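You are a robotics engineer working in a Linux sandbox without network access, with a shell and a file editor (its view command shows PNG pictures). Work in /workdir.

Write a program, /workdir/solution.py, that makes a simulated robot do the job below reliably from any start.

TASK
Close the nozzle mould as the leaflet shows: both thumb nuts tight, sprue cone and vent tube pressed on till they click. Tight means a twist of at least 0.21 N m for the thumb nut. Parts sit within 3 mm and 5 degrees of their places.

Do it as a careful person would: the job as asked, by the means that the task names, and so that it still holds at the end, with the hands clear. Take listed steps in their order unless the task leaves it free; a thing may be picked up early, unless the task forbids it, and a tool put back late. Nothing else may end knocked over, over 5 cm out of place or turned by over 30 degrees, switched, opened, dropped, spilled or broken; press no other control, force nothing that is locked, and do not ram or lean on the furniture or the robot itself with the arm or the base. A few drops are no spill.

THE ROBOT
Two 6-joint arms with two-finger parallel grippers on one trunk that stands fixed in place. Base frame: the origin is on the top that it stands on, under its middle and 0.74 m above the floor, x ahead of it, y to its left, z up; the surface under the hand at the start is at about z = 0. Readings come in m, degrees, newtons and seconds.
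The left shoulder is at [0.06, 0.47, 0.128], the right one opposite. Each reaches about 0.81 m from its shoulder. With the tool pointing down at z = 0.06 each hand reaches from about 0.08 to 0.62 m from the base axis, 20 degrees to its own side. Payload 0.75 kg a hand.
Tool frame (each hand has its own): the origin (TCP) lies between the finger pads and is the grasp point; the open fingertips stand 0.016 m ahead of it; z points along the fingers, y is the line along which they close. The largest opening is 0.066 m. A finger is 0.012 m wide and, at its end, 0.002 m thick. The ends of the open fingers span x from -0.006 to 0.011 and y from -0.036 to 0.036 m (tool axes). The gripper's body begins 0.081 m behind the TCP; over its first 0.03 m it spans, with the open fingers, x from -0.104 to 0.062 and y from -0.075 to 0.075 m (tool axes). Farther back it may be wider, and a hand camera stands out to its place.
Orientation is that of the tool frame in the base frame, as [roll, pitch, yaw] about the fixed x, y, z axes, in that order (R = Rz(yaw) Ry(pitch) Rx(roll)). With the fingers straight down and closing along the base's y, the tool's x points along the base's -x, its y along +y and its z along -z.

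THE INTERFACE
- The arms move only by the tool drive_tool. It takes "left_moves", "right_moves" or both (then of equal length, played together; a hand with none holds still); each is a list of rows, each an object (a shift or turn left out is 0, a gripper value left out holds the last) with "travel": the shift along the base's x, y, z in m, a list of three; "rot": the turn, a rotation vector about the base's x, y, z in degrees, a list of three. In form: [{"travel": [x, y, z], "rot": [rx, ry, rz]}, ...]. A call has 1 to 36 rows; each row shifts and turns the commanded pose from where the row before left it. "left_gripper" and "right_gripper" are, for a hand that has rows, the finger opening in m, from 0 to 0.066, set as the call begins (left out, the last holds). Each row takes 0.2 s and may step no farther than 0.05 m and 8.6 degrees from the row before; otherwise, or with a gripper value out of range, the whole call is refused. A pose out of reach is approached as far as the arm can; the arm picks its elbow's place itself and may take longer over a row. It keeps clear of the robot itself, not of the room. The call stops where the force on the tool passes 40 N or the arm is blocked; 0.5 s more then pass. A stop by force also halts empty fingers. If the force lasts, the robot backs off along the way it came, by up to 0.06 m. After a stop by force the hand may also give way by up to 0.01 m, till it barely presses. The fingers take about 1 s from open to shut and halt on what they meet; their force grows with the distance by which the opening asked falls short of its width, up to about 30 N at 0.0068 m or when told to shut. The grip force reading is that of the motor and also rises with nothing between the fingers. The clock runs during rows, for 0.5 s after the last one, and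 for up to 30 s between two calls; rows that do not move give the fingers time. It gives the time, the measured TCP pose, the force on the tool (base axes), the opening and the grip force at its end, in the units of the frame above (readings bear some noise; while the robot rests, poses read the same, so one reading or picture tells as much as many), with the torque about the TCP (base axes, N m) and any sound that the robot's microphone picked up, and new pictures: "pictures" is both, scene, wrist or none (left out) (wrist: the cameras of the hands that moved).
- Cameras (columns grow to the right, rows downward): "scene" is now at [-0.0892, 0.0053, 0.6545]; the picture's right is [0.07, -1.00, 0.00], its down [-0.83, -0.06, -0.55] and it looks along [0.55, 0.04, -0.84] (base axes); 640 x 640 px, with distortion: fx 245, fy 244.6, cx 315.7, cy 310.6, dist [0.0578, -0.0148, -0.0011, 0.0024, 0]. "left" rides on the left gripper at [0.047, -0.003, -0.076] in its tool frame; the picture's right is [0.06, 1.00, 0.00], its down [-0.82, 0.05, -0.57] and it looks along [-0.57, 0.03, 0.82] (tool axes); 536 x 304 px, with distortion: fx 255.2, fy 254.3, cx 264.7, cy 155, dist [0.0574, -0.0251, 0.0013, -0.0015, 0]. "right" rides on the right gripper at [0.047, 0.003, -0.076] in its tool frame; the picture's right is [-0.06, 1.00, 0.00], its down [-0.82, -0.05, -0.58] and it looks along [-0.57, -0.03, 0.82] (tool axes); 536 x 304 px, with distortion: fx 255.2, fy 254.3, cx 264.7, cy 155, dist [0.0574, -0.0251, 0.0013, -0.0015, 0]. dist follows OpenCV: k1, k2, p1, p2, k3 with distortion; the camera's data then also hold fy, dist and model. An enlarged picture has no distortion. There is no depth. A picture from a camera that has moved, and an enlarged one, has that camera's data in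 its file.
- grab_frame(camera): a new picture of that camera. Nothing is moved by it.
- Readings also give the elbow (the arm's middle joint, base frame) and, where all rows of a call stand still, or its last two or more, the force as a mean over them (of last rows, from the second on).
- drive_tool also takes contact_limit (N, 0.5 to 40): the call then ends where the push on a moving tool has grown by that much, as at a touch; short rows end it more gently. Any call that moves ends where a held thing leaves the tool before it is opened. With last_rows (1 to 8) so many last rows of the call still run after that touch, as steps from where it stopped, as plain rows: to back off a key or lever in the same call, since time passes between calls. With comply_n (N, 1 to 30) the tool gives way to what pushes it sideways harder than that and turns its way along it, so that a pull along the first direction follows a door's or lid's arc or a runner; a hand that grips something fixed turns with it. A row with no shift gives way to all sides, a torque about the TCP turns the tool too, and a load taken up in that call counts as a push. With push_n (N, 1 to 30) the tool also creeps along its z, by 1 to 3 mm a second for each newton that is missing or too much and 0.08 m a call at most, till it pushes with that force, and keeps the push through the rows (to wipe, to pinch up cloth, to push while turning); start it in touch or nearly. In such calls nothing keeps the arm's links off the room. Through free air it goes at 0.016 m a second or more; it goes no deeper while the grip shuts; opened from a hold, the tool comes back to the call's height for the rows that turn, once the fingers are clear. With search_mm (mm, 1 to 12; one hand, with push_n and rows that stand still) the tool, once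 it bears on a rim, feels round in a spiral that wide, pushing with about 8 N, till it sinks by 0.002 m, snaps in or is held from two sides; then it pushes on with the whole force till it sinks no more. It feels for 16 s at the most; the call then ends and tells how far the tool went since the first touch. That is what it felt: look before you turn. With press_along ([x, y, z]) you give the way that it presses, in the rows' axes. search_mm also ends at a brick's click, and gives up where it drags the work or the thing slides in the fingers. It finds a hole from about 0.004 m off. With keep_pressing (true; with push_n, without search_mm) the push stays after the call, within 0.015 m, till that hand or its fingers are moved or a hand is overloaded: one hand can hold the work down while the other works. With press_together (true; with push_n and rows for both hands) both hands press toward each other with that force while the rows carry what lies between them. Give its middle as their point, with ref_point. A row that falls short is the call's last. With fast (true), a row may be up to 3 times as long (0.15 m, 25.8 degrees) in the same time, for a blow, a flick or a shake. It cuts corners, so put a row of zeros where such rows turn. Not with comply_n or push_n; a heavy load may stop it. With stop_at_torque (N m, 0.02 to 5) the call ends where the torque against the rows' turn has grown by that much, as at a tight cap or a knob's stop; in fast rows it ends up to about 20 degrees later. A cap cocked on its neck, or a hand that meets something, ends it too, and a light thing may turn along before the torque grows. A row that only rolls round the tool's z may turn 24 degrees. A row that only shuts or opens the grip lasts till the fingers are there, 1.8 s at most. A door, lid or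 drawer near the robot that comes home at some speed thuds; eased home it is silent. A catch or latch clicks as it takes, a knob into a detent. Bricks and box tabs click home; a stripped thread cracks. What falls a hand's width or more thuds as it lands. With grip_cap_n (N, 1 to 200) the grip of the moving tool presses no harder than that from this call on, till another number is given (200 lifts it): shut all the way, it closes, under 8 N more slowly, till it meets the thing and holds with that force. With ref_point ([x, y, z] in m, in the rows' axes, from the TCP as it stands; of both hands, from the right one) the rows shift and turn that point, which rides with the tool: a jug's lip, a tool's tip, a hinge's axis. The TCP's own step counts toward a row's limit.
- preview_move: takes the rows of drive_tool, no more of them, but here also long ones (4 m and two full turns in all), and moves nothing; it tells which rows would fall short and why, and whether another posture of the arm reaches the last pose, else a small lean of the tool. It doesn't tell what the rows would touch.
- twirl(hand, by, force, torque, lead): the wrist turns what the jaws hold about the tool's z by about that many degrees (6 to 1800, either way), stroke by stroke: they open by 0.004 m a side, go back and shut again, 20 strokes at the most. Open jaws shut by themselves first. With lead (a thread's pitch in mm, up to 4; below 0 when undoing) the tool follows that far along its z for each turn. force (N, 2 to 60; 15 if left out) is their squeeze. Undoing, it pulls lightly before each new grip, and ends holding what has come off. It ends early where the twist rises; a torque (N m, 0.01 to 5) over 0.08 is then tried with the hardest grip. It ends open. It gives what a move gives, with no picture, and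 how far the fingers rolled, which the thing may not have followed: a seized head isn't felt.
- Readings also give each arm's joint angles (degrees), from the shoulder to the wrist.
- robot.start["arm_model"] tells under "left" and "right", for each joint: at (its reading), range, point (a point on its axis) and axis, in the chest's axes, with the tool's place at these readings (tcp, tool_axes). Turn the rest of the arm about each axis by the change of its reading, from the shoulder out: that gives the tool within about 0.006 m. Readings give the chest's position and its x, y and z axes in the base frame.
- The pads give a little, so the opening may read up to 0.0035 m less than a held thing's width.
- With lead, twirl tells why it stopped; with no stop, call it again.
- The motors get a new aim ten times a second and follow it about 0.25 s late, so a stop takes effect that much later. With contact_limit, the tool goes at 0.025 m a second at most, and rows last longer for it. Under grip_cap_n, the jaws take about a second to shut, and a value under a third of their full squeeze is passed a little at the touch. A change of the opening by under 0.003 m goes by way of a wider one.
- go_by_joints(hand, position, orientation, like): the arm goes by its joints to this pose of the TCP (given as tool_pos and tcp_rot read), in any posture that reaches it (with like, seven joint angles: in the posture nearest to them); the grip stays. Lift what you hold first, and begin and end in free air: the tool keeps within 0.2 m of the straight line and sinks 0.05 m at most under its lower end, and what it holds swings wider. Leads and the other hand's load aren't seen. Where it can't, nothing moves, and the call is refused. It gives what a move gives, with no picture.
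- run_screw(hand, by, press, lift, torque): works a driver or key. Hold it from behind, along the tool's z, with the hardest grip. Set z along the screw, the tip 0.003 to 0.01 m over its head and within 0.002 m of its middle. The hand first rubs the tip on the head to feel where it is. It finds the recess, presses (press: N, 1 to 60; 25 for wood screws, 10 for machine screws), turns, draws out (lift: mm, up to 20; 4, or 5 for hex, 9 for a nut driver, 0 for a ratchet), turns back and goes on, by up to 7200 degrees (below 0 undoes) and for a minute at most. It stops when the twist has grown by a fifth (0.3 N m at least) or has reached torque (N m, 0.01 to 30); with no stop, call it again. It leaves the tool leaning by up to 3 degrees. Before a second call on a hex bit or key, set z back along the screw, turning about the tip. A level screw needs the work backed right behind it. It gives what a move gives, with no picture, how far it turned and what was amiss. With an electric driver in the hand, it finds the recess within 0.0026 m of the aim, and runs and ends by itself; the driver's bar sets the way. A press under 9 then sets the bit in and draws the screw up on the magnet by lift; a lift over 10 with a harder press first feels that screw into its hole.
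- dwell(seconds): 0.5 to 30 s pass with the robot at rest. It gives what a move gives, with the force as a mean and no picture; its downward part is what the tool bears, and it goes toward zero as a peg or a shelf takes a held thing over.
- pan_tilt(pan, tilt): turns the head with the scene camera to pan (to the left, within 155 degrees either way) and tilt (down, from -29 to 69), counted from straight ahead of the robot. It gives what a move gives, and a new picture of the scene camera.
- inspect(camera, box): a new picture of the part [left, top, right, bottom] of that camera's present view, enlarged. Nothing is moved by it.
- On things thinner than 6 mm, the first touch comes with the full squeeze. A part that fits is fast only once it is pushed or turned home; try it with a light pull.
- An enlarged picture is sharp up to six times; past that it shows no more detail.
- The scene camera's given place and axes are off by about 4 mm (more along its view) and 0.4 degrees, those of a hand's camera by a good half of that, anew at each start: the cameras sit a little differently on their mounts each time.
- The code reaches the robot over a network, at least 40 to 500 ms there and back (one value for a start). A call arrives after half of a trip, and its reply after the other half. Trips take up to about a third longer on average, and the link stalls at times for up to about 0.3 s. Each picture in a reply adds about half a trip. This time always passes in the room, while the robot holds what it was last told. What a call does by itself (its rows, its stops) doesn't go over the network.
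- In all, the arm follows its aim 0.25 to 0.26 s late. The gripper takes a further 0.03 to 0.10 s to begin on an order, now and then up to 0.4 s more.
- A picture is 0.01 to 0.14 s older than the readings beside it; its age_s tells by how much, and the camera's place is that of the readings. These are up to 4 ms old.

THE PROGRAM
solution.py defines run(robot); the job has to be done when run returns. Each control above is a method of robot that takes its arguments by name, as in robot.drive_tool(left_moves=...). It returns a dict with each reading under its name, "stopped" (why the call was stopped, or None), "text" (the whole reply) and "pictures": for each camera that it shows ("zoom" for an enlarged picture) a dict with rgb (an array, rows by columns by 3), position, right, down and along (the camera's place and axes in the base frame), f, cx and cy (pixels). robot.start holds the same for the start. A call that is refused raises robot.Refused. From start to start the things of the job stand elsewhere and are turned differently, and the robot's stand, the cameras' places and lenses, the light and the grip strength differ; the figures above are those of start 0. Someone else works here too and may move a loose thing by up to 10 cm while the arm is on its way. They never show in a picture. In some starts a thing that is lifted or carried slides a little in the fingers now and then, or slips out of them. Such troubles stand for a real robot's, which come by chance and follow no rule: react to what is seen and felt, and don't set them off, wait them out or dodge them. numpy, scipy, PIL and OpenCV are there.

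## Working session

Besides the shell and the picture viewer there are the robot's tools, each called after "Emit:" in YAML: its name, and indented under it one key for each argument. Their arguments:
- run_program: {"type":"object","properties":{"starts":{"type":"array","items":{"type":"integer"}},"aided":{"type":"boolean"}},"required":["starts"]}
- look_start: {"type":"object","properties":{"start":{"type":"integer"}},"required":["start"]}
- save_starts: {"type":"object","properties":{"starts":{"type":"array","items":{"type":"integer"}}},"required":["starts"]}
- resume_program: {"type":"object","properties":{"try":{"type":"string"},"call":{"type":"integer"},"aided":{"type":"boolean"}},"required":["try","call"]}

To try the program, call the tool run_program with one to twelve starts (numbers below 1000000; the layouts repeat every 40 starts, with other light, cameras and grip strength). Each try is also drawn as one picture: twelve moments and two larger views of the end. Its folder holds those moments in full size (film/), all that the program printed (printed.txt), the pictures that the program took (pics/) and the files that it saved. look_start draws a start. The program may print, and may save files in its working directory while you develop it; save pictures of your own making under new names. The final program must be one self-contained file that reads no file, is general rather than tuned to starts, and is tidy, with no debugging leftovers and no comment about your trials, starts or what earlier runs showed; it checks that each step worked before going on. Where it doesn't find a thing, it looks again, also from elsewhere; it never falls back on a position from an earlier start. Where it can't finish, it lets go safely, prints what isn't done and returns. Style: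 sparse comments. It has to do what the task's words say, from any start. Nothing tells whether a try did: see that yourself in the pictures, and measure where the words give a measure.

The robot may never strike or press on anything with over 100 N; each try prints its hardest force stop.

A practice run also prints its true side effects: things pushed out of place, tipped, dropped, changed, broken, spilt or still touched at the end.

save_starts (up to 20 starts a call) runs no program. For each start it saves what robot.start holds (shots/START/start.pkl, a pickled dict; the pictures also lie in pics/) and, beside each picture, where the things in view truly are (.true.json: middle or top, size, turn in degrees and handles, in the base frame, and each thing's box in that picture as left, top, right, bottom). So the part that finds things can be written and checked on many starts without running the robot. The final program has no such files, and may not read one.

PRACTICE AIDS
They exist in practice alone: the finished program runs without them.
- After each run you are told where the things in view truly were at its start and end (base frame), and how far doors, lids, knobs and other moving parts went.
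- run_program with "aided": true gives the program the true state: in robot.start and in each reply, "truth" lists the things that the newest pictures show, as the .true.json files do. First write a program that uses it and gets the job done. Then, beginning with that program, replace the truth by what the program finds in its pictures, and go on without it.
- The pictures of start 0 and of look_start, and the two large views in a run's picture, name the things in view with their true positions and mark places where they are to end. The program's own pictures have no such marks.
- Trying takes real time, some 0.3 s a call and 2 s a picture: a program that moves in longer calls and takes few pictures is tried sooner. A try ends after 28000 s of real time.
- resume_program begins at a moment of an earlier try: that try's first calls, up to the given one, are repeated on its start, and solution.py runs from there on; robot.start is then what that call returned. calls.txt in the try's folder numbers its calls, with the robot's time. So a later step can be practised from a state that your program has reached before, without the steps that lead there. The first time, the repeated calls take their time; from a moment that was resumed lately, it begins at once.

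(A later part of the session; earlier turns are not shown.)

```bash
cd /workdir && cat src/f_find.py src/g_arm.py src/h_bench.py
```

```text
# ---------------------------------------------------------------- finding things

def on_table(shift, turn):
    return spread([shift, shift, 0.05], [0.02, 0.02, turn])


def within_reach(p):
    return (p[..., 0] > -0.08) & (p[..., 0] < 0.76) & (p[..., 1] > -0.56) & (p[..., 1] < 0.72)


def sightings(view, part, known):
    """Rough poses of a part standing on the table, the likeliest first."""
    ground = view.on_level(np.stack(np.meshgrid(*map(np.arange, view.size)), -1), 0.0)
    free = within_reach(ground) & (view.silhouette(view.screens) == 0)
    rivals = [b for b in known if part.colour is None or b.colour in (None, part.colour)]
    taken = cv2.dilate(view.silhouette(rivals), np.ones((5, 5), np.uint8)) > 0
    if part.colour:
        mask = tint(view.rgb, part.colour)
    else:
        grey = view.rgb.min(2)
        table = np.median(grey[free & ~taken])
        table = np.clip(cv2.medianBlur(grey.astype(np.uint8), 101), 0.8 * table, 1.25 * table)
        mask = np.clip((grey / table - 1.2) / 0.25, 0, 1)
    mask, free = mask * (free & ~taken), (free & ~taken).astype(np.float32)
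    solid = cv2.morphologyEx((mask > 0.4).astype(np.uint8), cv2.MORPH_CLOSE, np.ones((3, 3), np.uint8))
    _, _, stats, centres = cv2.connectedComponentsWithStats(solid)
    found = []
    for k in 1 + np.argsort(-stats[1:, 4])[:12]:
        seed = view.on_level(centres[k], min(part.shape.middle[2], 0.025))
        scale = view.f / ((seed - view.T[:3, 3]) @ view.T[:3, 2])
        if stats[k, 4] > 0.1 * np.prod((part.shape.high - part.shape.low)[:2]) * scale ** 2:
            yaws = np.arange(0, part.period, (5 if part.colour is None else 10) * DEG)
            if part.kind == "leaflet":
                yaws = np.arange(-120, -59, 4) * DEG
            for _ in range(2):
                score, T = max((overlap(view, part, seed, yaw, mask, free, stats[k]) for yaw in yaws), key=lambda s: s[0])
                seed, yaws = apply(T, part.shape.middle), yaw_of(T) + np.arange(-6, 7, 2) * DEG
            found.append((score, T))
    return [T for score, T in sorted(found, key=lambda s: -s[0]) if score > 0.15]


def overlap(view, part, seed, yaw, mask, free, box):
    """Slides the part's silhouette over a patch of the mask; gives the best agreement and its pose."""
    T = upright(seed[0], seed[1], 0, yaw) @ pose(-part.shape.middle * [1, 1, 0])
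    shadow = view.silhouette([part.at(T)])
    halo = cv2.dilate(shadow, np.ones((7, 7), np.uint8))
    x, y, w, h = cv2.boundingRect(halo)
    if not w:
        return 0.0, T
    inside, ring = (m[y:y + h, x:x + w].astype(np.float32) for m in (shadow, halo - shadow))
    corner = np.array([box[0] - w, box[1] - h])
    mask, free = (cv2.warpAffine(m.astype(np.float32), np.c_[np.eye(2), -corner], (int(box[2]) + 2 * w, int(box[3]) + 2 * h))
                  for m in (mask, free))
    hit, seen, spill = (cv2.matchTemplate(a, b, cv2.TM_CCORR) for a, b in ((mask, inside), (free, inside), (mask, ring)))
    score = hit / (0.8 * seen + 0.2 * inside.sum()) - spill / max(ring.sum(), 1)
    _, best, _, place = cv2.minMaxLoc(score)
    p = np.r_[seed[:2], min(part.shape.middle[2], 0.02)]
    return best, shifted(T, view.on_level(view.project(p) + corner + place - [x, y], p[2]) - p)


def turned(body, degrees):
    middle = pose(body.shape.middle)
    return body.at(body.T @ middle @ upright(0, 0, 0, degrees * DEG) @ inv(middle))


def brass_share(view, lid):
    rgb = view.rgb[view.silhouette([Body(SHAPES["spigots"], lid.T)]) > 0]
    return np.sum(rgb[:, 0] > 1.5 * rgb[:, 2]) / max(len(rgb), 1)


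def settle(view, part, T, others, reach=16):
    """Fits a part that stands near pose T, also turned; gives the share of its edges that are seen and the pose."""
    turns = {"clip": range(0, 360, 30), "half": (0, 180), "nut": (0, 12, 24), "core": (0, 20, -20)}
    tries = []
    for turn in turns.get(part.kind, (0,)):
        body = turned(part.at(T), turn)
        uv = view.project(body.middle) + best_shift(view, [body], others, reach)[0]
        body.T = shifted(body.T, view.on_level(uv, body.middle[2]) - body.middle)
        count, share = Fit([(view, body)], {body: spread(4, [0.3, 0.3, 10])}, others, reach).support(creases=True)
        tries.append((share * min(count / 20, 1), body))
    share, body = max(tries, key=lambda s: s[0])
    if part.kind == "lid":
        body = max(body, turned(body, 180), key=lambda b: brass_share(view, b))
        share *= brass_share(view, body) > 0.4
    middle = view.on_level(view.project(body.middle), part.shape.middle[2])
    return share, upright(*middle, yaw_of(body.T)) @ pose(-part.shape.middle)


# ---------------------------------------------------------------- an arm

class Trouble(Exception):
    pass


SAG = np.array([0, 2.0, 1.5, 4, 8, 0]) * DEG  # of a joint, for each metre of lever
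DRAG = np.array([0.15, 0.5, 0.25, 0.05, 0.12, 0.15]) * DEG
WANDER = spread(1.2, 0.35)
PLAY = spread(0.3, 0.1)
OPEN = 0.066


class Arm:
    """Drives one arm to true poses, learning from its pictures how these differ from the readings."""

    def __init__(self, robot, side):
        self.robot, self.side = robot, side
        self.link = Linkage(robot.start["arm_model"][side], np.array(robot.start["chest position"]))
        # joint offsets, flex of four joints, shift of the foot, and a remainder that holds only nearby
        self.error = np.zeros(19)
        self.cov = np.diag(np.r_[np.array([1.2, 1.2, 1.5, 2, 2, 3, 1, 1, 3, 3]) * DEG, [3 * MM] * 3, np.zeros(6)] ** 2)
        self.cov[13:, 13:] = WANDER
        self.q = self.order = self.load = self.hold = None
        self.bias = np.zeros(6)
        self.tuned = False
        self.take(robot.start)
        self.aim = self.T
        picture = robot.start["pictures"][side]
        view = View(picture, inv(self.link.tool(self.q)) @ camera_pose(picture))
        fingers = self.fingers(np.eye(4), self.width)
        Fit([(view, tip) for tip in fingers[::2]], {view: spread(1.5, 0.15)}, fingers, reach=16)
        self.mount = view.T
        self.foot = Body(FOOT, pose(self.link.shoulder * [1, 1, 0]))
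        out = np.sign(self.link.shoulder[1])
        self.home = pose(self.link.shoulder + [0.23, out * 0.13, 0.12], pointing_down(0))

    def take(self, reply):
        self.reply = reply
        self.picture = reply.get("pictures", {}).get(self.side)
        self.width = reply[self.side + "_gripper_width"]
        q = self.link.solve(pose(reply[self.side + "_tool_pos"], euler(reply[self.side + "_tcp_rot"])), -1)
        joints = self.link.zero + self.link.sign * np.array(reply[self.side + "_joint angles"])[[0, 1, 3, 4, 5, 6]] * DEG
        if q is None or np.abs(q - joints).max() > DEG:
            q = joints
        if self.q is not None:
            keep = np.r_[np.ones(13), np.full(6, np.exp(-norm(q - self.q) / (60 * DEG)))]
            self.error *= keep
            self.cov *= np.outer(keep, keep)
            self.cov[13:, 13:] += (1 - keep[-1] ** 2) * WANDER + PLAY
        self.q = q

    def offsets(self, q):
        return self.error[:6] + np.r_[0, self.error[6:10], 0] * self.link.jacobian(q)[2]

    def true(self, q):
        return nudged(shifted(self.link.tool(q + self.offsets(q)), self.error[10:13]), self.error[13:])

    @property
    def T(self):
        return self.true(self.q)

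    def joints(self, T, margin=4 * DEG):
        """The readings at which the tool truly has this pose, or None."""
        q = self.link.solve(shifted(nudged(T, -self.error[13:]), -self.error[10:13]), -1)
        if q is None:
            return None
        q = q - self.offsets(q - self.offsets(q))
        low, high = self.link.limits.T
        return q if np.all((q > low + margin) & (q < high - margin)) and q[2] > 8 * DEG + 1.5 * margin else None

    def doubt(self, point):
        """How the pose of a point on the hand depends on the errors, and its covariance."""
        J = self.link.jacobian(self.q)
        J = np.c_[J, (J * J[2])[:, 1:5], np.eye(6)[:, :3], np.eye(6)]
        J[:3] += np.cross(J[3:].T, point - self.T[:3, 3]).T
        return J, J @ self.cov @ J.T

    def learn(self, expected, seen, cov):
        J, S = self.doubt(expected[:3, 3])
        gain = self.cov @ J.T @ np.linalg.inv(S)
        self.error += gain @ gap(seen, expected)
        self.cov -= gain @ (S - cov) @ gain.T * 0.97
        self.cov = (self.cov + self.cov.T) / 2

    @staticmethod
    def fingers(T, width):
        return [Body(shape, T @ pose(Y * side * width / 2)) for side in FINGERS for shape in FINGERS[side]]

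    def frame(self, q):
        points, axes, _ = self.link.frames(q + self.error[:6])
        along = unit(points[2:4] - points[1:3])
        return [Body(LIMB, pose(p, np.c_[np.cross(axes[1], z), axes[1], z])) for p, z in zip(points[1:3], along)] + [
            Body(PALM, self.true(q))]

    def bodies(self, q=None):
        frame = self.frame(self.q if q is None else q)
        T = frame[-1].T
        return frame + self.fingers(T, self.width) + ([self.load.at(T @ self.hold)] if self.load else [])

    def view(self):
        if self.picture is None:
            self.picture = self.robot.grab_frame(camera=self.side)["pictures"][self.side]
        return View(self.picture, self.T @ self.mount, self.fingers(self.T, self.width - 0.6 * MM))

    def sync(self):
        """Makes the commanded pose known again; needs free air."""
        place, turn = (self.reply[self.side + key] for key in ("_tool_pos", "_tcp_rot"))
        order = pose(place + Z * 0.006, euler(turn))
        try:
            self.take(self.robot.go_by_joints(hand=self.side, position=order[:3, 3].tolist(), orientation=list(turn),
                                              like=list(self.reply[self.side + "_joint angles"])))
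            self.order, self.adrift, self.bias = order, False, np.zeros(6)
        except self.robot.Refused:
            self.order = order if self.order is None else self.order

    def send(self, orders, picture=False, **options):
        rows = []
        for order in orders:
            step = gap(order, self.order)
            n = int(max(norm(step[:3]) / 0.048, norm(step[3:]) / (8.4 * DEG))) + 1
            rows += [{"travel": (step[:3] / n).round(7).tolist(), "rot": (step[3:] / n / DEG).round(5).tolist()}] * n
            self.order = order
        for first in range(0, len(rows), 36):
            if picture and first + 36 >= len(rows):
                options["pictures"] = "wrist"
            self.take(self.robot.drive_tool(**{self.side + "_moves": rows[first:first + 36]}, **options))
            if self.reply["stopped"] or "out of reach" in self.reply["text"]:
                self.order, self.aim, self.adrift = self.link.tool(self.q), self.T, True
                return False
        return True

    def drive(self, path, free=True, picture=False):
        """Follows true poses; in free air a stop is trouble, and the arm's lag is learnt."""
        orders, last, way = [], self.q, np.zeros(6)
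        for T in path:
            q = self.joints(T, 2 * DEG)
            if q is None:
                raise Trouble(f"a pose is out of the {self.side} arm's reach")
            way = np.clip(way + (q - last) / (0.4 * DEG), -1, 1)
            orders.append(self.link.tool(q + SAG * self.link.jacobian(q)[2] + DRAG * way + self.bias))
            last = q
        self.aim = path[-1]
        done = self.send(orders + orders[-1:] * 2, picture)
        if free and not done:
            raise Trouble(f"the {self.side} arm was stopped on its way: {self.reply['stopped'] or 'out of reach'}")
        if free:
            self.bias += np.clip(0.35 * (last - self.q), -DEG, DEG)
        return done

    def line(self, goal, start=None, step=0.015):
        start = self.aim if start is None else start
        d = gap(goal, start)
        n = int(max(norm(d[:3]) / step, norm(d[3:]) / (6 * DEG))) + 1
        return [nudged(start, d * (i + 1) / n) for i in range(n)]

    def move(self, goal, step=0.015, **options):
        return self.drive(self.line(goal, step=step), **options)

    def grip(self, width, picture=False):
        rows = 4 + int(abs(width - self.width) / 0.015)
        self.send([self.order] * rows, picture, **{self.side + "_gripper": float(np.clip(width, 0, OPEN))})

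    def raised(self, T, height):
        T = shifted(T, Z * max(height - T[2, 3], 0))
        inward = unit((self.link.shoulder - T[:3, 3]) * [1, 1, 0]) * 0.004
        for _ in range(60):
            if self.joints(T, 6 * DEG) is not None:
                return T
            T = shifted(T, inward)
        return None

    def route(self, goal, others):
        best = -1.0, None
        for height in max(self.aim[2, 3], goal[2, 3]) + np.arange(0, 0.16, 0.025):
            a, b = self.raised(self.aim, height), self.raised(goal, height)
            if a is None or b is None:
                continue
            qa, qb = self.joints(a), self.joints(b)
            n = int(max(np.abs(qa - qb)[:3].max() / (4 * DEG), np.abs(qa - qb)[[0, 5]].sum() / (8 * DEG))) + 1
            for tuck in (0, 0.06, 0.12):
                path = []
                for share in np.linspace(0, 1, n + 1):
                    T = self.true(qa + (qb - qa) * share)
                    inward = unit((self.link.shoulder - T[:3, 3]) * [1, 1, 0])
                    path.append(shifted(T, inward * tuck * np.sin(share * np.pi)))
                angles = [self.joints(T) for T in path]
                if any(q is None for q in angles):
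                    continue
                room = min(clearance(self.bodies(q), others) for q in angles)
                if room > best[0] + 0.002:
                    best = room, self.line(a, step=0.03) + path + [b] + self.line(goal, b, step=0.025)
                if room > 0.022:
                    return best[1]
        if best[0] < 0.006:
            raise Trouble(f"the {self.side} arm has no free way")
        return best[1]

    def travel(self, goal, others, picture=False):
        self.drive(self.route(goal, others), picture=picture)


# ---------------------------------------------------------------- what is where

class Lost(Trouble):
    pass


class Bench:
    def __init__(self, robot):
        self.robot = robot
        self.left, self.right = self.arms = Arm(robot, "left"), Arm(robot, "right")
        self.things = [Part(kind) for kind in "leaflet plate lid half half core clip clip tube nut nut cone".split()]
        self.leaflet, self.plate, self.lid = self.things[:3]
        self.scene = robot.start["pictures"]["scene"]

    def standing(self, but=None):
        return [p for p in self.things if p.T is not None and p not in (but, self.left.load, self.right.load)]

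    def obstacles(self, arm, but=None):
        other = self.right if arm is self.left else self.left
        return self.standing(but) + MAST + other.bodies() + [other.foot]

    def travel(self, arm, goal, picture=False):
        for other in self.arms:
            if other is not arm:
                self.park(other)
        arm.travel(goal, self.obstacles(arm), picture)

    def park(self, arm):
        if arm.aim is not arm.home:
            arm.travel(arm.home, self.obstacles(arm))

    def scene_view(self, picture):
        hands = [b for arm in self.arms for b in arm.frame(arm.q) + arm.fingers(arm.T, arm.width) + [arm.foot]]
        return View(picture, screens=MAST + hands)

    def close_up(self, body):
        camera = self.scene
        v = apply(inv(camera_pose(camera)), body.middle)
        lens = np.array([[camera["f"], 0, camera["cx"]], [0, camera["fy"], camera["cy"]], [0, 0, 1]])
        uv = cv2.projectPoints(v[None], np.zeros(3), np.zeros(3), lens, np.array(camera["dist"], float))[0].ravel()
        size = np.array(camera["rgb"].shape[1::-1])
        half = np.clip(camera["f"] * (body.shape.radius + 0.03) / v[2], size.min() / 12, size.min() / 2)
        uv = np.clip(uv, half, size - half)
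        reply = self.robot.inspect(camera="scene", box=np.r_[uv - half, uv + half].tolist())
        return self.scene_view(reply["pictures"]["zoom"])

    def survey(self):
        """Finds the things whose place is not known."""
        for arm in self.arms:
            self.park(arm)
        for pan, tilt in ((6, 56), (35, 52), (-30, 52), (0, 68)):
            self.scene = self.robot.pan_tilt(pan=pan, tilt=tilt)["pictures"]["scene"]
            view = self.scene_view(self.scene)
            for part in self.things:
                for T in sightings(view, part, self.standing())[:3] if part.T is None else ():
                    near = view if part is self.leaflet else self.close_up(part.at(T))
                    share, T = settle(near, part, T, self.standing())
                    note('found', part.kind, share, T[:2, 3], yaw_of(T) / DEG)
                    if share > 0.62:
                        part.T = T
                        break
            missing = [p.kind for p in self.things if p.T is None and p is not self.leaflet]
            if not missing:
                return
        raise Trouble("not found: " + ", ".join(missing))

    def look(self, arm, part=None):
        """Corrects the hand's pose, its load and the things near it from its picture."""
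        view = arm.view()
        if arm.load:
            self.check_load(arm, view)
        expected, others = view.T, self.standing()
        doubt = arm.doubt(expected[:3, 3])[1]
        blur = view.f * (np.sqrt(np.diag(doubt)[:3].max()) / 0.2 + np.sqrt(np.diag(doubt)[3:].max()))
        marks = [p for p in others if p is not self.leaflet and norm(p.middle - expected[:3, 3]) < 0.45
                 and (blur > 10 or len(Trace(view, p, others).uv) > 10)]
        before = {p: p.T for p in marks}
        if blur > 6 and marks:
            aim_view(view, marks, others, min(2.5 * blur, 60), (0,) if blur < 15 else range(-9, 10, 3))
        aimed = view.T
        while marks:
            free = {p: on_table(0.3, 0.3) if p.seat else on_table(2.5, 2) for p in marks if p is not self.plate}
            fit = Fit([(view, p) for p in marks], {view: doubt, **free}, others, reach=16 if blur > 3 or part else 8)
            support = {p: fit.support(p) for p in marks}
            good = [p for p in marks if support[p][0] >= 6 and support[p][1] > 0.45]
            if good == marks:
                arm.learn(expected, view.T, fit.cov(view) + spread(0.15, 0.06))
                break
            view.T, marks = aimed, good
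            for p, T in before.items():
                p.T = T
        for p in marks:
            p.T = upright(*p.T[:2, 3], before[p][2, 3], yaw_of(p.T))
        shot(view, list(before), others, 'look', f'blur {blur:.1f}', gap(view.T, expected) / U, {p.kind: fit.support(p) for p in marks}, [p.kind for p in before if p not in marks])
        return part in marks if part else bool(marks)

    def check_load(self, arm, view):
        part, tool = arm.load, arm.T
        if arm.width < GRASPS[part.kind].width - 0.006:
            raise Lost(f"the {part.kind} slipped out")
        tries = []
        for pitch, loose in ((0, 1), (0, 3), (10, 3), (-10, 3), (22, 3), (-22, 3)):
            held = part.at(tool @ pose(PINCH, rot(Y * pitch * DEG)) @ pose(-PINCH) @ arm.hold)
            lever = np.kron(np.eye(2), tool[:3, :3])
            lever[:3, 3:] = np.cross(tool[:3, :3].T, held.T[:3, 3] - apply(tool, PINCH)).T
            doubt = lever @ spread([0.7, 0.3, 0.7], [0.7, 1.5, 0.7]) @ lever.T * loose ** 2
            count, share = Fit([(view, held)], {held: doubt}, self.standing(), reach=11 * loose).support()
            tries.append((share * min(count / 15, 1), held))
            if tries[-1][0] > 0.8:
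                break
        share, held = max(tries, key=lambda s: s[0])
        shot(view, [held], self.standing(), 'hold', len(tries), share, gap(inv(tool) @ held.T, arm.hold) / U)
        if share < 0.45:
            raise Lost(f"the {part.kind} is not seen in the fingers")
        arm.hold = inv(tool) @ held.T
        view.riders.append(held.at(inv(view.T) @ held.T))

    def look_from_head(self, arm):
        """Corrects the hand's pose from how the head sees its load over the mould."""
        held = arm.load.at(arm.T @ arm.hold)
        view, expected = self.close_up(self.plate), held.T
        mould = [self.plate] + [p for p in self.standing() if p.seat]
        others = self.standing() + [held]
        Fit([(view, p) for p in mould], {view: spread(3, 0.3)}, others)
        fit = Fit([(view, p) for p in mould + [held]], {view: spread(3, 0.3), held: arm.doubt(expected[:3, 3])[1]}, others)
        count, share = fit.support(held)
        shot(view, mould + [held], others, 'head', (count, share), fit.support(self.plate), gap(held.T, expected) / U)
        if count > 30 and share > 0.55 and fit.support(self.plate)[1] > 0.5:
            arm.learn(expected, held.T, fit.cov(held) + spread(0.2, 0.1))

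    def tune(self, arm):
        """Looks at the mould from several sides to learn the arm's errors."""
        out = self.plate.T[:3, 3] - arm.link.shoulder * [1, 1, 0]
        bearing = np.arctan2(out[1], out[0])
        lean = np.clip(np.arctan2(norm(out) - 0.42, 0.33), 0, 40 * DEG)
        seen = 0
        for turn in (0, 75, -75, 30, -30):
            R = rot(np.cross(unit(out), Z) * lean) @ pointing_down(bearing + turn * DEG)
            self.travel(arm, arm.raised(pose(self.plate.T[:3, 3] - R[:, 2] * 0.22 + R[:, 0] * 0.03, R), 0.19), True)
            seen += self.look(arm)
            if seen == 3:
                arm.tuned = True
                return
        raise Trouble(f"the {arm.side} hand's camera does not show the mould")
```

```bash
cd /workdir && cat src/i_handle.py src/j_job.py dev/rec.py dev/hook.py dev/lib.py mont.py
```

```text
# ---------------------------------------------------------------- picking and setting down

PINCH = np.array([3.2, 0, 16.7]) * MM  # the middle between the fingertips, in tool axes
CARRY = 0.075


class Grasp:
    """Where the fingertips hold a part, in mm, and the headings of the hand camera in the part's axes."""

    def __init__(self, pinch, width, headings):
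        self.pinch, self.width, self.headings = np.array(pinch) * MM, width * MM, headings
        self.opening = min(self.width + 0.018, OPEN)

    def poses(self, lean=0):
        headings = {h % 360 for h in self.headings + [h + 180 for h in self.headings]} if lean else self.headings
        return [pose(self.pinch, pointing_down(h * DEG) @ rot(Y * lean * DEG)) @ pose(-PINCH) for h in headings]


GRASPS = {"core": Grasp((0, 0, 32), 22.3, [0]), "half": Grasp((0, 46, 36), 13.4, [-90]),
          "clip": Grasp((1, 0, 30), 31.3, [0]), "lid": Grasp((0, 0, 2.5), 49.9, [0, 180]),
          "nut": Grasp((-3.2, 0, 5), 28.5, [0]), "cone": Grasp((0, 0, 27), 42.1, [0]),
          "tube": Grasp((0, 0, 22), 15.6, [0])}


def alike(part, T):
    """The poses in which a part looks the same."""
    step = max(part.period, 15 * DEG)
    return [T @ upright(0, 0, 0, k * step) for k in range(round(2 * np.pi / step))]


class Handler(Bench):
    def ease(self, arm, T):
        """How far a tool pose is from the arm's limits: 1 is comfortable, below 0 out of reach."""
        angles = [arm.joints(V, 8 * DEG) for V in (T, shifted(T, Z * 0.03))]
        if any(q is None for q in angles):
            return -1.0
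        low, high = arm.link.limits.T
        return min(np.min(angles - low), np.min(high - angles), angles[1][2] / 2, 25 * DEG) / (25 * DEG)

    def room(self, arm, T, part):
        hand = arm.frame(arm.joints(T))[1:]
        fingers = arm.fingers(T, GRASPS[part.kind].opening)
        others = self.standing(part)
        return min(clearance(fingers, others, 0.02), clearance(hand, others, 0.03) - 0.008,
                   clearance(hand + fingers, MAST + [a.foot for a in self.arms], 0.05) - 0.025)

    def best_grasp(self, arm, part, grasps, T=None, least=0.003, easy=0.0):
        options = []
        for V in alike(part, part.T if T is None else T):
            for grasp in grasps:
                ease = self.ease(arm, V @ grasp)
                room = self.room(arm, V @ grasp, part) if ease > easy else -1
                if room > least:
                    options.append((ease + room / 0.01 - 0.1 * abs(arm.joints(V @ grasp)[5]), V, grasp))
        return max(options, key=lambda o: o[0])[1:] if options else None

    def free_spots(self, part, arm):
        spots = np.mgrid[0.07:0.5:0.015, -0.45:0.55:0.015, 0.01:0.02].reshape(3, -1).T
        others = self.standing(part) + MAST + [arm.foot]
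        room = np.min([b.distance(spots) for b in others], 0) - norm((part.shape.high - part.shape.middle)[:2])
        far = norm((spots - arm.link.shoulder)[:, :2])
        worth = (np.minimum(room, 0.045) - 0.2 * np.maximum(abs(far - 0.38) - 0.08, 0)
                 - 0.02 * norm(spots - part.middle))
        return [spots[k] * [1, 1, 0] for k in np.argsort(-worth) if room[k] > 0.015 and 0.24 < far[k] < 0.55]

    def plan_relay(self, part, taker, grasps):
        """An arm, a grasp and a free spot from which the taker can grasp the part as it needs it."""
        spots = self.free_spots(part, taker)
        for least in (0.008, 0.002):
            for lean in (0.1, 12, -12, 24, -24, 36, -36):
                for arm in self.arms:
                    near = [s for s in spots if norm((s - arm.link.shoulder)[:2]) < 0.55 + 0.2 * np.sin(abs(lean) * DEG)]
                    choice = self.best_grasp(arm, part, GRASPS[part.kind].poses(lean), least=least)
                    for spot in near[:90:3] if choice else ():
                        for turn in sorted(range(-165, 181, 15), key=abs):
                            T = upright(*spot, yaw_of(choice[0]) + turn * DEG) @ pose(-part.shape.middle * [1, 1, 0])
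                            if (self.ease(arm, T @ choice[1]) > 0.55 and self.room(arm, T @ choice[1], part) > least
                                    and self.best_grasp(taker, part, grasps, T, least + 0.004, 0.7)):
                                return arm, *choice, T
        raise Trouble(f"no way to take the {part.kind}")

    def fetch(self, part, takers):
        """Brings the part into one of the takers' hands, by one of its grasps."""
        for _ in range(4):
            for arm, grasps in takers:
                choice = self.best_grasp(arm, part, grasps)
                if choice:
                    part.T, grasp = choice
                    self.pick(arm, part, grasp)
                    return arm
            arm, part.T, grasp, spot = self.plan_relay(part, *takers[0])
            note('relay', arm.side, part.kind, spot[:2, 3], 180 - tilt_of(grasp) / DEG)
            self.pick(arm, part, grasp)
            self.set_down(arm, spot)
        raise Trouble(f"the {part.kind} did not come within reach")

    def pick(self, arm, part, grasp):
        how = GRASPS[part.kind]
        if not arm.tuned:
            self.tune(arm)
        arm.grip(how.opening)
        self.travel(arm, arm.raised(part.T @ grasp, CARRY + 0.03), picture=True)
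        over = part.shape.high[2] - how.pinch[2] + 0.008
        for height in (over, 0, 0, 0, None):
            if not self.look(arm, part):
                raise Lost(f"the {part.kind} is not where it was")
            miss = apply(part.T, how.pinch) - apply(arm.T, PINCH)
            note('pick', part.kind, miss / MM)
            if height is None or (norm(miss[:2]) < 1.3 * MM and abs(miss[2]) < 1.8 * MM):
                break
            arm.move(arm.raised(shifted(part.T @ grasp, Z * height), 0), picture=True)
        hold, ideal = inv(arm.T) @ part.T, inv(grasp)
        arm.grip(0)
        note('gripped', arm.width / MM, how.width / MM, arm.reply[arm.side + '_finger_force'])
        if not -0.005 < arm.width - how.width < 0.003:
            raise Lost(f"the fingers did not get the {part.kind}")
        R = rot(Y * gap(hold, ideal)[4]) @ ideal[:3, :3]
        arm.load, arm.hold = part, pose(apply(hold, how.pinch) * [1, 0, 1], R) @ pose(-how.pinch)
        up = arm.raised(shifted(arm.aim, Z * 0.02), 0)
        arm.drive(arm.line(up, step=0.01) + arm.line(arm.raised(shifted(arm.aim, Z * CARRY), 0), up), picture=True)
        self.look(arm)

    def carry(self, arm, T):
        goal = arm.raised(T @ inv(arm.hold), 0)
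        if goal is None:
            raise Trouble(f"the {arm.load.kind} cannot be carried to its place")
        self.travel(arm, goal, picture=True)
        self.look(arm)

    def set_down(self, arm, T):
        self.carry(arm, shifted(T, Z * CARRY))
        arm.move(shifted(T, Z * 0.012) @ inv(arm.hold), picture=True)
        self.look(arm)
        arm.move(shifted(T, -Z * 0.002) @ inv(arm.hold), step=0.004, free=False)
        self.let_go(arm, 0.0)

    def let_go(self, arm, level):
        part, T = arm.load, arm.T @ arm.hold
        part.T, arm.load = upright(*T[:2, 3], level, yaw_of(T)), None
        arm.grip(GRASPS[part.kind].width + 0.012)
        self.withdraw(arm)
        if not self.look(arm, part):
            raise Lost(f"the {part.kind} does not stand where it was put")

    def withdraw(self, arm):
        start = arm.aim = arm.T
        up = arm.raised(shifted(start, Z * 0.03), 0)
        top = arm.raised(up, max(start[2, 3] + 0.07, CARRY + 0.03))
        arm.drive(arm.line(up, step=0.008) + arm.line(top, up, 0.02), picture=True)
        if arm.adrift:
            arm.sync()


# ---------------------------------------------------------------- the job

class Seat:
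    """A part's place on a base part, in mm; the fit begins at the height entry, the free air at the height top."""

    def __init__(self, name, kind, base, place, yaws, entry, top=None, aside=(0, 0, 0)):
        self.name, self.kind, self.base, self.place, self.yaws = name, kind, base, np.array(place) * MM, yaws
        self.entry, self.top, self.aside = entry * MM, (top or entry) * MM, np.array(aside) * MM
        self.yaw, self.part = yaws[0], None

    def turned(self, yaw):
        return self.base.T @ upright(*self.place, yaw * DEG)

    @property
    def T(self):
        return self.turned(self.yaw)

    def miss(self, T):
        return gap(inv(self.T) @ T, np.eye(4))


class Job(Handler):
    def __init__(self, robot):
        super().__init__(robot)
        plate, lid = self.plate, self.lid
        self.seats = [
            Seat("core", "core", plate, (0, 0, DECK), (0, 180), 15.2),
            Seat("far half", "half", plate, (0, 0, DECK), (0,), 8.2, 56, (0, 2, 0)),
            Seat("near half", "half", plate, (0, -0.4, DECK), (180,), 8.2, 56, (0, 4, 0)),
            Seat("right clip", "clip", plate, (60.3, 0, DECK), (0,), 54, 83, (1, 0, 0)),
            Seat("left clip", "clip", plate, (-60.3, 0, DECK), (180,), 54, 83, (1, 0, 0)),
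            Seat("lid", "lid", plate, (0, 0, DECK + 56), (0,), STUD_TOP - DECK - 56),
            Seat("right nut", "nut", plate, (STUD, 0, DECK + 66), (90, 45, 135, 0), STUD_TOP - DECK - 66),
            Seat("left nut", "nut", plate, (-STUD, 0, DECK + 66), (90, 45, 135, 0), STUD_TOP - DECK - 66),
            Seat("sprue cone", "cone", lid, (SPRUE, 0, 10), (90, -90, 45, 0), 10),
            Seat("vent tube", "tube", lid, (VENT, 0, 10), (135, -135, 180, 90), 10)]

    def do(self):
        for arm in self.arms:
            arm.sync()
        self.survey()
        if self.plate.T[1, 0] > 0:
            self.plate.T = turned(self.plate, 180).T
        self.tune(self.left)
        for seat in self.seats:
            self.fill(seat)

    def fill(self, seat):
        for tries_left in range(3, -1, -1):
            loose = [p for p in self.things if p.kind == seat.kind and not p.seat]
            part = min(loose, key=lambda p: p.T[1, 3])
            try:
                note('=====', seat.name, self.left.reply['t'])
                arm = self.fetch(part, self.takers(seat))
                self.fit(arm, seat)
                return
            except Trouble as trouble:
                print(f"{seat.name}: {trouble}")
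                if not tries_left or STRICT:
                    raise
                self.recover(part)

    def recover(self, part):
        for arm in self.arms:
            if arm.aim is not arm.home:
                arm.load = None
                arm.grip(GRASPS[part.kind].opening)
                self.withdraw(arm)
        part.T = part.seat = None
        self.survey()

    def takers(self, seat):
        """The arms that work well at a seat, each with its grasps."""
        ease = {arm: [(max(self.ease(arm, seat.turned(yaw) @ grasp) for yaw in seat.yaws), grasp)
                      for grasp in GRASPS[seat.kind].poses()] for arm in self.arms}
        for least in (0.8, 0.55, 0):
            takers = [(arm, [grasp for e, grasp in ease[arm] if e > least]) for arm in self.arms]
            takers = [(arm, grasps) for arm, grasps in takers if grasps]
            if takers:
                return takers
        raise Trouble(f"the place of the {seat.name} is out of reach")

    def gauge(self, arm, seat):
        """How far the load is from its seat, as the cameras show it."""
        self.look(arm)
        if seat.kind == "lid":
            self.look_from_head(arm)
        miss = seat.miss(arm.T @ arm.hold)
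        note('gauge', miss / U, 'aim', seat.miss(arm.aim @ arm.hold)[:3] / MM, 'F', arm.reply.get('left_mean force'), sound(arm.reply))
        return miss

    def bring(self, arm, seat, offset, step=0.012, stir=0.0, free=True):
        path = arm.line(seat.T @ pose(offset) @ inv(arm.hold), step=step)
        path[:-1] = [shifted(T, rot(Z * k) @ X * stir) for k, T in enumerate(path[:-1])]
        arm.drive(path, free, picture=True)
        return self.gauge(arm, seat)

    def enter(self, arm, seat):
        lever = arm.load.shape.high[0] * (seat.kind not in ("nut", "cone", "tube"))
        self.carry(arm, seat.T @ pose(seat.aside + Z * max(seat.top + 0.015, 0.115 - seat.T[2, 3])))
        if seat.top > seat.entry:
            self.bring(arm, seat, seat.aside + Z * (seat.top + 0.006))
        self.bring(arm, seat, seat.aside + Z * (seat.entry + 0.012))
        aside = seat.aside * (seat.kind == "clip")
        for attempt in range(6):
            for _ in range(4):
                miss = self.bring(arm, seat, aside + Z * (seat.entry + 0.004), step=0.005)
                if norm(miss[:2] - aside[:2]) + abs(miss[5]) * lever < 0.9 * MM:
                    break
            depth = 0.014 if seat.kind == "clip" else 0.008
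            miss = self.bring(arm, seat, aside + Z * (seat.entry - depth), 0.002 / (1 + attempt), attempt * 0.6 * MM, False)
            if miss[2] < seat.entry - depth + 0.0045:
                return
        raise Trouble(f"the {seat.name} does not go on")

    def push_home(self, arm, seat):
        for extra in (0.004, 0.009, 0.015, 0.021):
            miss = self.bring(arm, seat, -Z * extra, 0.004 if extra < 0.005 else 0.001, (extra > 0.005) * MM, False)
            if miss[2] < 1.2 * MM:
                return
        raise Trouble(f"the {seat.name} does not go home")

    def screw(self, arm, seat):
        for _ in range(5):
            arm.take(self.robot.twirl(hand=arm.side, by=1080, force=20, torque=0.35, lead=2.0))
            note('twirl', arm.reply['t'], seat.miss(arm.T @ arm.hold) / U, arm.width, sound(arm.reply))
            arm.grip(0.036, True)
            shot(arm.view(), [], [], 'twirl')
            if 'rose' in arm.reply['text'] or 'tight' in arm.reply['text'] or 'twist' in arm.reply['text']:
                break
        arm.order, arm.adrift = arm.link.tool(arm.q + SAG * arm.link.jacobian(arm.q)[2]), True

    def fit(self, arm, seat):
        part = arm.load
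        seat.yaw = max(seat.yaws, key=lambda yaw: round(min(self.ease(arm, seat.turned(yaw) @ inv(arm.hold)), 0.5), 1))
        self.enter(arm, seat)
        if seat.kind == "nut":
            self.screw(arm, seat)
        else:
            self.push_home(arm, seat)
        part.seat = seat
        self.let_go(arm, seat.T[2, 3])
        seat.part = part
        note('SEATED', seat.name, seat.miss(part.T) / U)


def run(robot):
    job = Job(robot)
    try:
        job.do()
    except Trouble as trouble:
        print(f"Stopped: {trouble}. Not done: " + ", ".join(s.name for s in job.seats if not s.part))
        return
    for arm in job.arms:
        job.park(arm)

import pickle as _pickle
class Rec:
    def __init__(self, robot):
        self._r = robot; self.start = robot.start; self.Refused = robot.Refused
        self._f = open('log.pkl', 'wb'); self.tag = ''; self.n = 0
        self._put('start', {}, robot.start)
    def _put(self, name, kw, r):
        r = dict(r)
        r['pictures'] = {k: {a: (cv2.imencode('.png', b)[1] if a == 'rgb' else b) for a, b in v.items()} for k, v in r.get('pictures', {}).items()}
        _pickle.dump((self.n, name, self.tag, kw, r), self._f); self._f.flush()
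    def __getattr__(self, name):
        def call(**kw):
            r = getattr(self._r, name)(**kw)
            self.n += 1
            self._put(name, kw, r)
            return r
        return call
def load_log(path):
    out = []
    with open(path, 'rb') as f:
        while True:
            try: e = _pickle.load(f)
            except EOFError: break
            for v in e[4]['pictures'].values(): v['rgb'] = cv2.imdecode(v['rgb'], 1)
            out.append(e)
    return out

import os as _os
U = np.array([MM] * 3 + [DEG] * 3)
STRICT = False
_rec = None
def _fmt(x):
    if isinstance(x, dict): return '{' + ' '.join(f'{k}:{_fmt(v)}' for k, v in x.items()) + '}'
    if isinstance(x, (list, tuple, np.ndarray)): return '[' + ' '.join(_fmt(v) for v in x) + ']'
    if isinstance(x, (float, np.floating)): return f'{x:.2f}' if abs(x) < 1 else f'{x:.1f}'
    return str(x)
def note(*a):
    if _rec: open('notes.txt', 'a').write(f'{_rec.n} ' + ' '.join(_fmt(x) for x in a) + '\n')
def sound(r):
    return [l for l in r['text'].split('\n') if l and not l.startswith(('t:', 'left_', 'right_', 'chest', 'head', 'left joints', 'right joints'))]
def shot(view, bodies, others, name, *a):
    note('  ' + name, *a)
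    if not _rec: return
    _os.makedirs('dbg', exist_ok=True)
    k = 1.5 if view.size[0] < 600 else 1.0
    im = cv2.resize((255 * (view.rgb.clip(0, 255) / 255) ** 0.7).astype(np.uint8), None, fx=k, fy=k, interpolation=cv2.INTER_CUBIC)
    for b in bodies:
        t = Trace(view, b, list(others) + list(bodies), spacing=5)
        if len(t.uv) < 1: continue
        t.search(3); m, w = t.match(1.0)
        for u, mm, ww in zip(t.uv, m, w):
            cv2.circle(im, tuple((((u + 0.5) * k - 0.5) * 16).round().astype(int).tolist()), 14, (0, 255, 0) if abs(mm) < 1 and ww > 0.03 else (255, 0, 255), -1, cv2.LINE_AA, 4)
    cv2.imwrite(f'dbg/{_rec.n:03d}_{name}.jpg', im[:, :, ::-1])
_run = run
def run(robot):
    global _rec
    _rec = Rec(robot)
    _run(_rec)
import glob,os,sys,json,pickle,time
for _f in sorted(glob.glob('/workdir/src/*.py'))+['/workdir/dev/rec.py','/workdir/dev/hook.py']:
    exec(compile(open(_f).read(),_f,'exec'))
np.set_printoptions(precision=4,suppress=True,linewidth=200)
def grid(ims,out,cols=3,scale=1,labels=None):
    h=max(i.shape[0] for i in ims);w=max(i.shape[1] for i in ims)
    rows=(len(ims)+cols-1)//cols
    W=np.zeros((rows*h,cols*w,3),np.uint8)
    for i,m in enumerate(ims):
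        y,x=i//cols*h,i%cols*w
        W[y:y+m.shape[0],x:x+m.shape[1]]=m
        if labels: cv2.putText(W,str(labels[i]),(x+4,y+18),0,0.6,(255,255,0),1,cv2.LINE_AA)
    if scale!=1: W=cv2.resize(W,None,fx=scale,fy=scale,interpolation=cv2.INTER_AREA if scale<1 else cv2.INTER_CUBIC)
    cv2.imwrite(out,W[:,:,::-1])
def rundir(n): return glob.glob(f'/workdir/runs/{int(n):03d}_*')[0]
def getlog(n): return load_log(rundir(n)+'/log.pkl')
def overlay(view,bodies,others=(),scale=2,crop=None,raw=None):
    im=cv2.resize((view.rgb if raw is None else raw).clip(0,255).astype(np.uint8),None,fx=scale,fy=scale,interpolation=cv2.INTER_CUBIC)
    for b in list(bodies)+list(view.screens):
        t=Trace(view,b,list(others)+list(bodies),spacing=4,most=3000)
        if len(t.uv)<1: continue
        t.search(3); m,w=t.match(1.0)
        for u,mm,ww in zip(t.uv,m,w):
            c=(0,160,255) if b in view.screens else (0,255,0) if abs(mm)<1 and ww>0.03 else (255,0,255)
            cv2.circle(im,tuple((((u+0.5)*scale-0.5)*16).round().astype(int).tolist()),14,c,-1,cv2.LINE_AA,4)
    return im
def true_pose(t,shape,dyaw=0):
    R=rot(Z*(t['yaw']+dyaw)*DEG)
    return pose(np.array(t['centre'])-R@shape.middle,R)
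def rundirs(n): return sorted(glob.glob(f'/workdir/runs/{int(n):03d}_*'),key=lambda d:int(d.split('start')[-1]))
def getlog(n,s=None): return load_log((rundir(n) if s is None else f'/workdir/runs/{int(n):03d}_start{s}')+'/log.pkl')
def gam(x): return (255*(x/255)**0.6).astype(np.uint8)
KIND={'mould base plate':'plate','mould half':'half','oval core':'core','flange clip':'clip','mould lid':'lid','thumb nut':'nut','sprue cone':'cone','vent tube':'tube'}
def euler(a):
    r,p,y=np.array(a)*DEG
    return rot(Z*y)@rot(Y*p)@rot(X*r)
def toolT(r,s): return pose(r[s+'_tool_pos'],euler(r[s+'_tcp_rot']))
for _f in ('/tmp/m.png','/tmp/m2.png'):
    if os.path.exists(_f): os.remove(_f)
import sys
from PIL import Image
def mont(files,out,cols=3,scale=1):
    ims=[Image.open(f).convert('RGB') for f in files]
    w=max(i.width for i in ims);h=max(i.height for i in ims)
    rows=(len(ims)+cols-1)//cols
    W=Image.new('RGB',(w*cols,h*rows))
    for i,m in enumerate(ims): W.paste(m,(i%cols*w,i//cols*h))
    if scale!=1: W=W.resize((int(W.width*scale),int(W.height*scale)),Image.LANCZOS)
    W.save(out)
if __name__=='__main__':
    mont(sys.argv[4:],sys.argv[1],int(sys.argv[2]),float(sys.argv[3]))
```

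```bash
cd /workdir && ls runs | tail -5; cat runs/010_start14/printed.txt | head -60; cut -c1-220 runs/010_start14/notes.txt | head -90
```

```text
008_start9
009_start2
009_start3
010_start14
010_start21
far half: the half does not stand where it was put
far half: the half is not where it was
far half: the half is not where it was
far half: the half is not where it was
Stopped: the half is not where it was. Not done: far half, near half, right clip, left clip, lid, right nut, left nut, sprue cone, vent tube
5 found leaflet 0.96 [0.66 0.18] -95.9
6 found plate 0.85 [0.34 0.16] 90.3
7 found lid 0.96 [0.42 0.43] 99.5
8 found half 0.98 [0.34 0.38] 72.0
9 found half 0.95 [0.14 0.18] 89.1
10 found core 0.98 [0.22 0.01] 151.1
11 found clip 0.98 [0.41 0.01] 85.0
12 found clip 0.98 [0.38 -0.08] 167.9
13 found tube 1.0 [0.24 0.07] -4.4
14 found nut 0.92 [0.29 -0.06] 18.3
15 found nut 0.91 [0.55 -0.20] 43.2
16 found cone 0.94 [0.32 -0.12] -0.40
18   look blur 28.2 [9.2 4.6 -1.9 1.8 -0.75 -0.66] {plate:[259 0.86] lid:[10 0.62] core:[50 0.98] clip:[23 1.0] tube:[27 1.0]} [half half nut cone]
20   look blur 6.7 [1.0 0.31 0.54 -0.06 0.29 -0.13] {plate:[281 0.86] lid:[15 0.60] half:[44 1.0] clip:[48 0.98]} []
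22   look blur 4.7 [2.2 0.31 -0.73 -0.20 0.16 -0.11] {plate:[268 0.93] half:[44 0.80] core:[31 0.94] clip:[14 0.88] tube:[21 1.0] nut:[17 0.89] cone:[23 0.66]} []
22 ===== core 52.5
25   look blur 4.9 [-0.26 1.6 0.44 0.00 0.08 0.46] {plate:[161 0.78] core:[64 0.94] clip:[43 0.91] tube:[41 0.98] nut:[22 0.85] cone:[22 0.92]} []
25 pick core [2.2 -1.9 -57.8]
26   look blur 2.5 [0.36 -0.52 0.60 -0.07 0.15 0.21] {plate:[95 0.73] core:[80 0.96] clip:[41 0.93] tube:[53 0.98] nut:[25 0.93] cone:[23 0.85]} []
26 pick core [-2.2 0.44 -27.4]
27   look blur 2.1 [-0.35 -0.63 0.51 0.08 0.05 0.10] {plate:[78 0.92] core:[101 0.99] clip:[22 1.0] tube:[71 1.0] nut:[29 1.0] cone:[13 0.81]} []
27 pick core [-0.73 -0.11 -0.61]
28 gripped 20.9 22.3 22.3
29   hold 1 0.99 [-0.33 -0.30 0.05 0.63 0.35 0.08]
29   look blur 2.7 [0.27 0.49 -0.62 0.05 -0.02 -0.13] {plate:[201 0.80] clip:[43 0.98] tube:[38 0.97]} []
31   hold 1 0.93 [-0.21 0.06 0.15 -0.05 -0.13 -0.01]
31   look blur 3.8 [0.91 0.39 -0.20 -0.12 -0.09 -0.17] {plate:[164 0.94] half:[25 0.89] clip:[34 0.97] tube:[21 1.0] cone:[28 0.76]} []
32   hold 1 0.99 [-0.03 0.04 0.15 -0.04 -0.01 0.00]
32   look blur 3.2 [0.35 -0.23 0.07 0.05 -0.04 -0.02] {plate:[231 0.94] clip:[24 0.96] cone:[12 0.75]} []
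32 gauge [1.3 0.42 28.8 0.23 -0.41 -0.26] aim [0.03 0.04 27.1] F [0.88 -1.2 2.3] []
33   hold 1 1.0 [0.00 0.01 -0.03 -0.01 0.00 0.00]
33   look blur 2.2 [-0.07 -0.19 0.13 0.00 -0.00 0.01] {plate:[243 0.94] clip:[21 0.95]} [clip]
33 gauge [0.67 -0.28 20.9 -0.07 0.08 0.02] aim [-0.00 0.01 19.2] F [0.23 -0.40 1.9] []
34   hold 1 0.98 [0.04 0.01 -0.04 -0.00 -0.00 -0.06]
34   look blur 2.2 [0.22 0.16 -0.02 0.06 0.01 0.02] {plate:[250 0.94] clip:[17 1.0] nut:[8 1.0]} []
34 gauge [-0.12 0.31 8.6 0.21 -0.37 -0.05] aim [-0.04 0.01 7.2] F [1.0 -1.2 2.4] []
35   hold 1 0.95 [0.08 -0.03 -0.04 0.00 0.09 -0.00]
35   look blur 2.0 [0.25 -0.22 0.08 0.05 -0.01 -0.08] {plate:[266 0.95] clip:[11 0.92]} []
35 gauge [0.22 0.59 -0.07 0.10 -0.14 -0.05] aim [-0.08 -0.03 -4.0] F [-0.05 0.20 11.5] []
37   look blur 2.6 [-0.02 -0.26 0.14 0.01 0.01 -0.07] {plate:[243 0.88] half:[9 0.64] core:[59 0.91] clip:[38 0.95] nut:[14 0.67] cone:[32 0.74]} []
37 SEATED core [0.23 0.61 0.00 0.00 0.00 -0.01]
37 ===== far half 97.0
40   look blur 4.5 [3.5 3.0 -0.46 0.24 0.27 0.02] {plate:[120 0.74] half:[122 0.98] core:[26 0.96]} []
40 pick half [-1.7 -3.1 -53.3]
41   look blur 3.2 [0.77 0.49 0.06 0.19 0.07 -0.08] {plate:[58 0.57] half:[117 0.97] core:[15 0.79]} []
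41 pick half [-0.00 0.06 -28.4]
42   look blur 3.1 [0.24 0.28 0.10 -0.16 -0.13 0.01] {plate:[37 1.0] half:[102 0.87]} []
42 pick half [-0.20 0.74 -0.75]
43 gripped 13.7 13.4 22.1
44   hold 1 0.85 [-0.49 -0.12 -0.67 -0.15 -0.03 0.11]
44   look blur 3.4 [0.78 0.21 -0.22 0.13 0.15 -0.05] {plate:[81 0.82] core:[17 0.94]} []
47   hold 4 0.82 [-0.05 0.01 -0.05 -0.02 0.00 0.06]
47   look blur 3.9 [-0.87 -0.89 0.51 0.04 -0.34 -0.11] {plate:[176 0.67] half:[76 0.88] core:[17 0.63] clip:[21 0.91] nut:[24 0.89] cone:[18 0.67]} []
48   hold 1 0.84 [0.05 0.09 0.04 -0.05 0.05 -0.08]
48   look blur 2.4 [0.34 -0.43 0.31 0.13 -0.12 0.01] {plate:[161 0.62] half:[49 0.89] clip:[68 0.94] nut:[11 0.85]} [core]
48 gauge [0.63 3.4 63.8 0.20 -0.06 0.08] aim [0.09 2.0 62.0] F [0.65 -0.62 1.1] []
49   hold 1 0.85 [0.03 -0.01 0.26 0.01 0.17 0.01]
49   look blur 2.4 [0.55 0.01 -0.41 0.06 0.04 -0.02] {plate:[222 0.88] half:[15 0.94] clip:[37 0.97]} [core]
49 gauge [0.12 3.0 19.4 0.24 -0.05 -0.01] aim [-0.01 2.0 19.9] F [0.87 -0.82 0.80] []
50   hold 1 0.85 [0.03 -0.06 0.01 0.10 0.04 0.02]
50   look blur 1.9 [0.04 -0.07 -0.17 0.01 0.09 0.03] {plate:[227 0.88] half:[12 0.92] core:[16 1.0] clip:[31 0.91]} []
50 gauge [-0.17 0.83 12.2 0.28 -0.15 -0.13] aim [-0.06 0.03 12.2] F [1.9 -1.7 0.38] []
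51   hold 1 0.86 [0.05 0.02 0.03 0.02 0.08 -0.03]
51   look blur 1.7 [0.26 -0.09 -0.22 -0.03 0.03 -0.00] {plate:[246 0.92] half:[13 0.93] core:[16 1.0] clip:[28 0.90]} []
51 gauge [-1.3 -0.40 12.3 0.02 0.23 -0.09] aim [0.02 0.05 12.2] F [-3.4 3.2 -2.2] []
52   hold 1 0.87 [0.01 0.01 0.01 -0.02 0.01 -0.03]
52   look blur 1.6 [0.04 0.06 -0.08 0.06 0.05 0.01] {plate:[244 0.91] half:[14 0.88] core:[16 1.0] clip:[28 0.90]} []
52 gauge [-1.0 -0.26 12.5 -0.02 0.18 -0.05] aim [0.01 0.01 12.2] F [-4.8 5.0 -2.9] []
53   hold 1 0.85 [0.00 0.02 0.01 -0.04 0.00 0.02]
53   look blur 1.5 [0.07 0.04 0.03 -0.02 0.01 -0.00] {plate:[241 0.91] half:[15 0.94] core:[16 1.0] clip:[30 0.91]} []
53 gauge [-0.83 -0.10 12.6 -0.02 0.13 -0.07] aim [0.02 0.00 12.2] F [-4.1 4.0 -2.5] []
54   hold 6 0.80 [-0.72 0.35 -0.58 -0.43 -0.76 -0.05]
54   look blur 1.7 [0.06 -0.08 0.19 0.00 0.03 -0.03] {plate:[230 0.94] half:[8 0.89] core:[17 1.0] clip:[27 0.90]} []
54 gauge [0.84 0.36 5.7 -0.71 -0.82 0.13] aim [0.36 -0.71 0.78] F [-1.6 2.9 8.5] []
55   hold 1 0.82 [-0.25 0.22 -0.51 -0.32 -0.53 0.02]
55   look blur 1.8 [-0.03 0.04 -0.23 -0.02 0.01 0.00] {plate:[248 0.94] half:[12 0.92] core:[16 1.0] clip:[24 0.89]} []
55 gauge [0.17 -1.7 9.1 -1.2 -0.06 0.13] aim [0.22 -0.25 12.7] F [1.6 -1.3 -5.1] []
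56   hold 2 0.81 [-0.06 -0.02 0.08 0.01 0.01 0.03]
56   look blur 1.7 [0.07 -0.04 -0.17 -0.01 0.08 0.01] {plate:[233 0.92] half:[11 0.92] core:[16 1.0] clip:[28 0.93]} []
56 gauge [0.83 -0.35 9.6 -0.31 0.15 0.11] aim [-0.02 -0.06 12.1] F [5.8 -5.3 -3.6] []
57   hold 2 0.80 [0.04 -0.02 0.03 0.08 0.03 -0.01]
57   look blur 1.6 [-0.01 -0.12 0.08 0.02 0.03 0.02] {plate:[235 0.93] half:[12 1.0] core:[16 1.0] clip:[29 0.91]} []
57 gauge [0.88 -0.19 11.1 -0.21 0.06 0.13] aim [-0.02 0.04 12.2] F [6.1 -6.6 -3.2] []
58   hold 1 0.80 [0.01 -0.01 -0.02 0.04 -0.00 -0.01]
58   look blur 1.5 [-0.02 -0.04 -0.00 0.03 -0.01 -0.00] {plate:[241 0.94] half:[11 0.92] core:[16 1.0] clip:[29 0.91]} []
58 gauge [0.75 -0.28 11.3 -0.20 0.13 0.14] aim [-0.01 0.01 12.2] F [6.3 -6.2 -2.8] []
59   hold 1 0.82 [0.05 -0.12 0.03 0.40 0.09 -0.18]
59   look blur 1.8 [0.45 -0.15 0.02 0.01 -0.02 -0.03] {plate:[224 0.93] half:[8 0.89] core:[17 1.0] clip:[22 0.81]} []
59 gauge [0.26 0.31 2.9 0.50 0.12 0.14] aim [-0.12 0.05 0.17] F [-0.61 0.08 0.25] []
60   hold 6 0.77 [-0.23 -0.30 -1.9 0.51 -0.93 -0.22]
```

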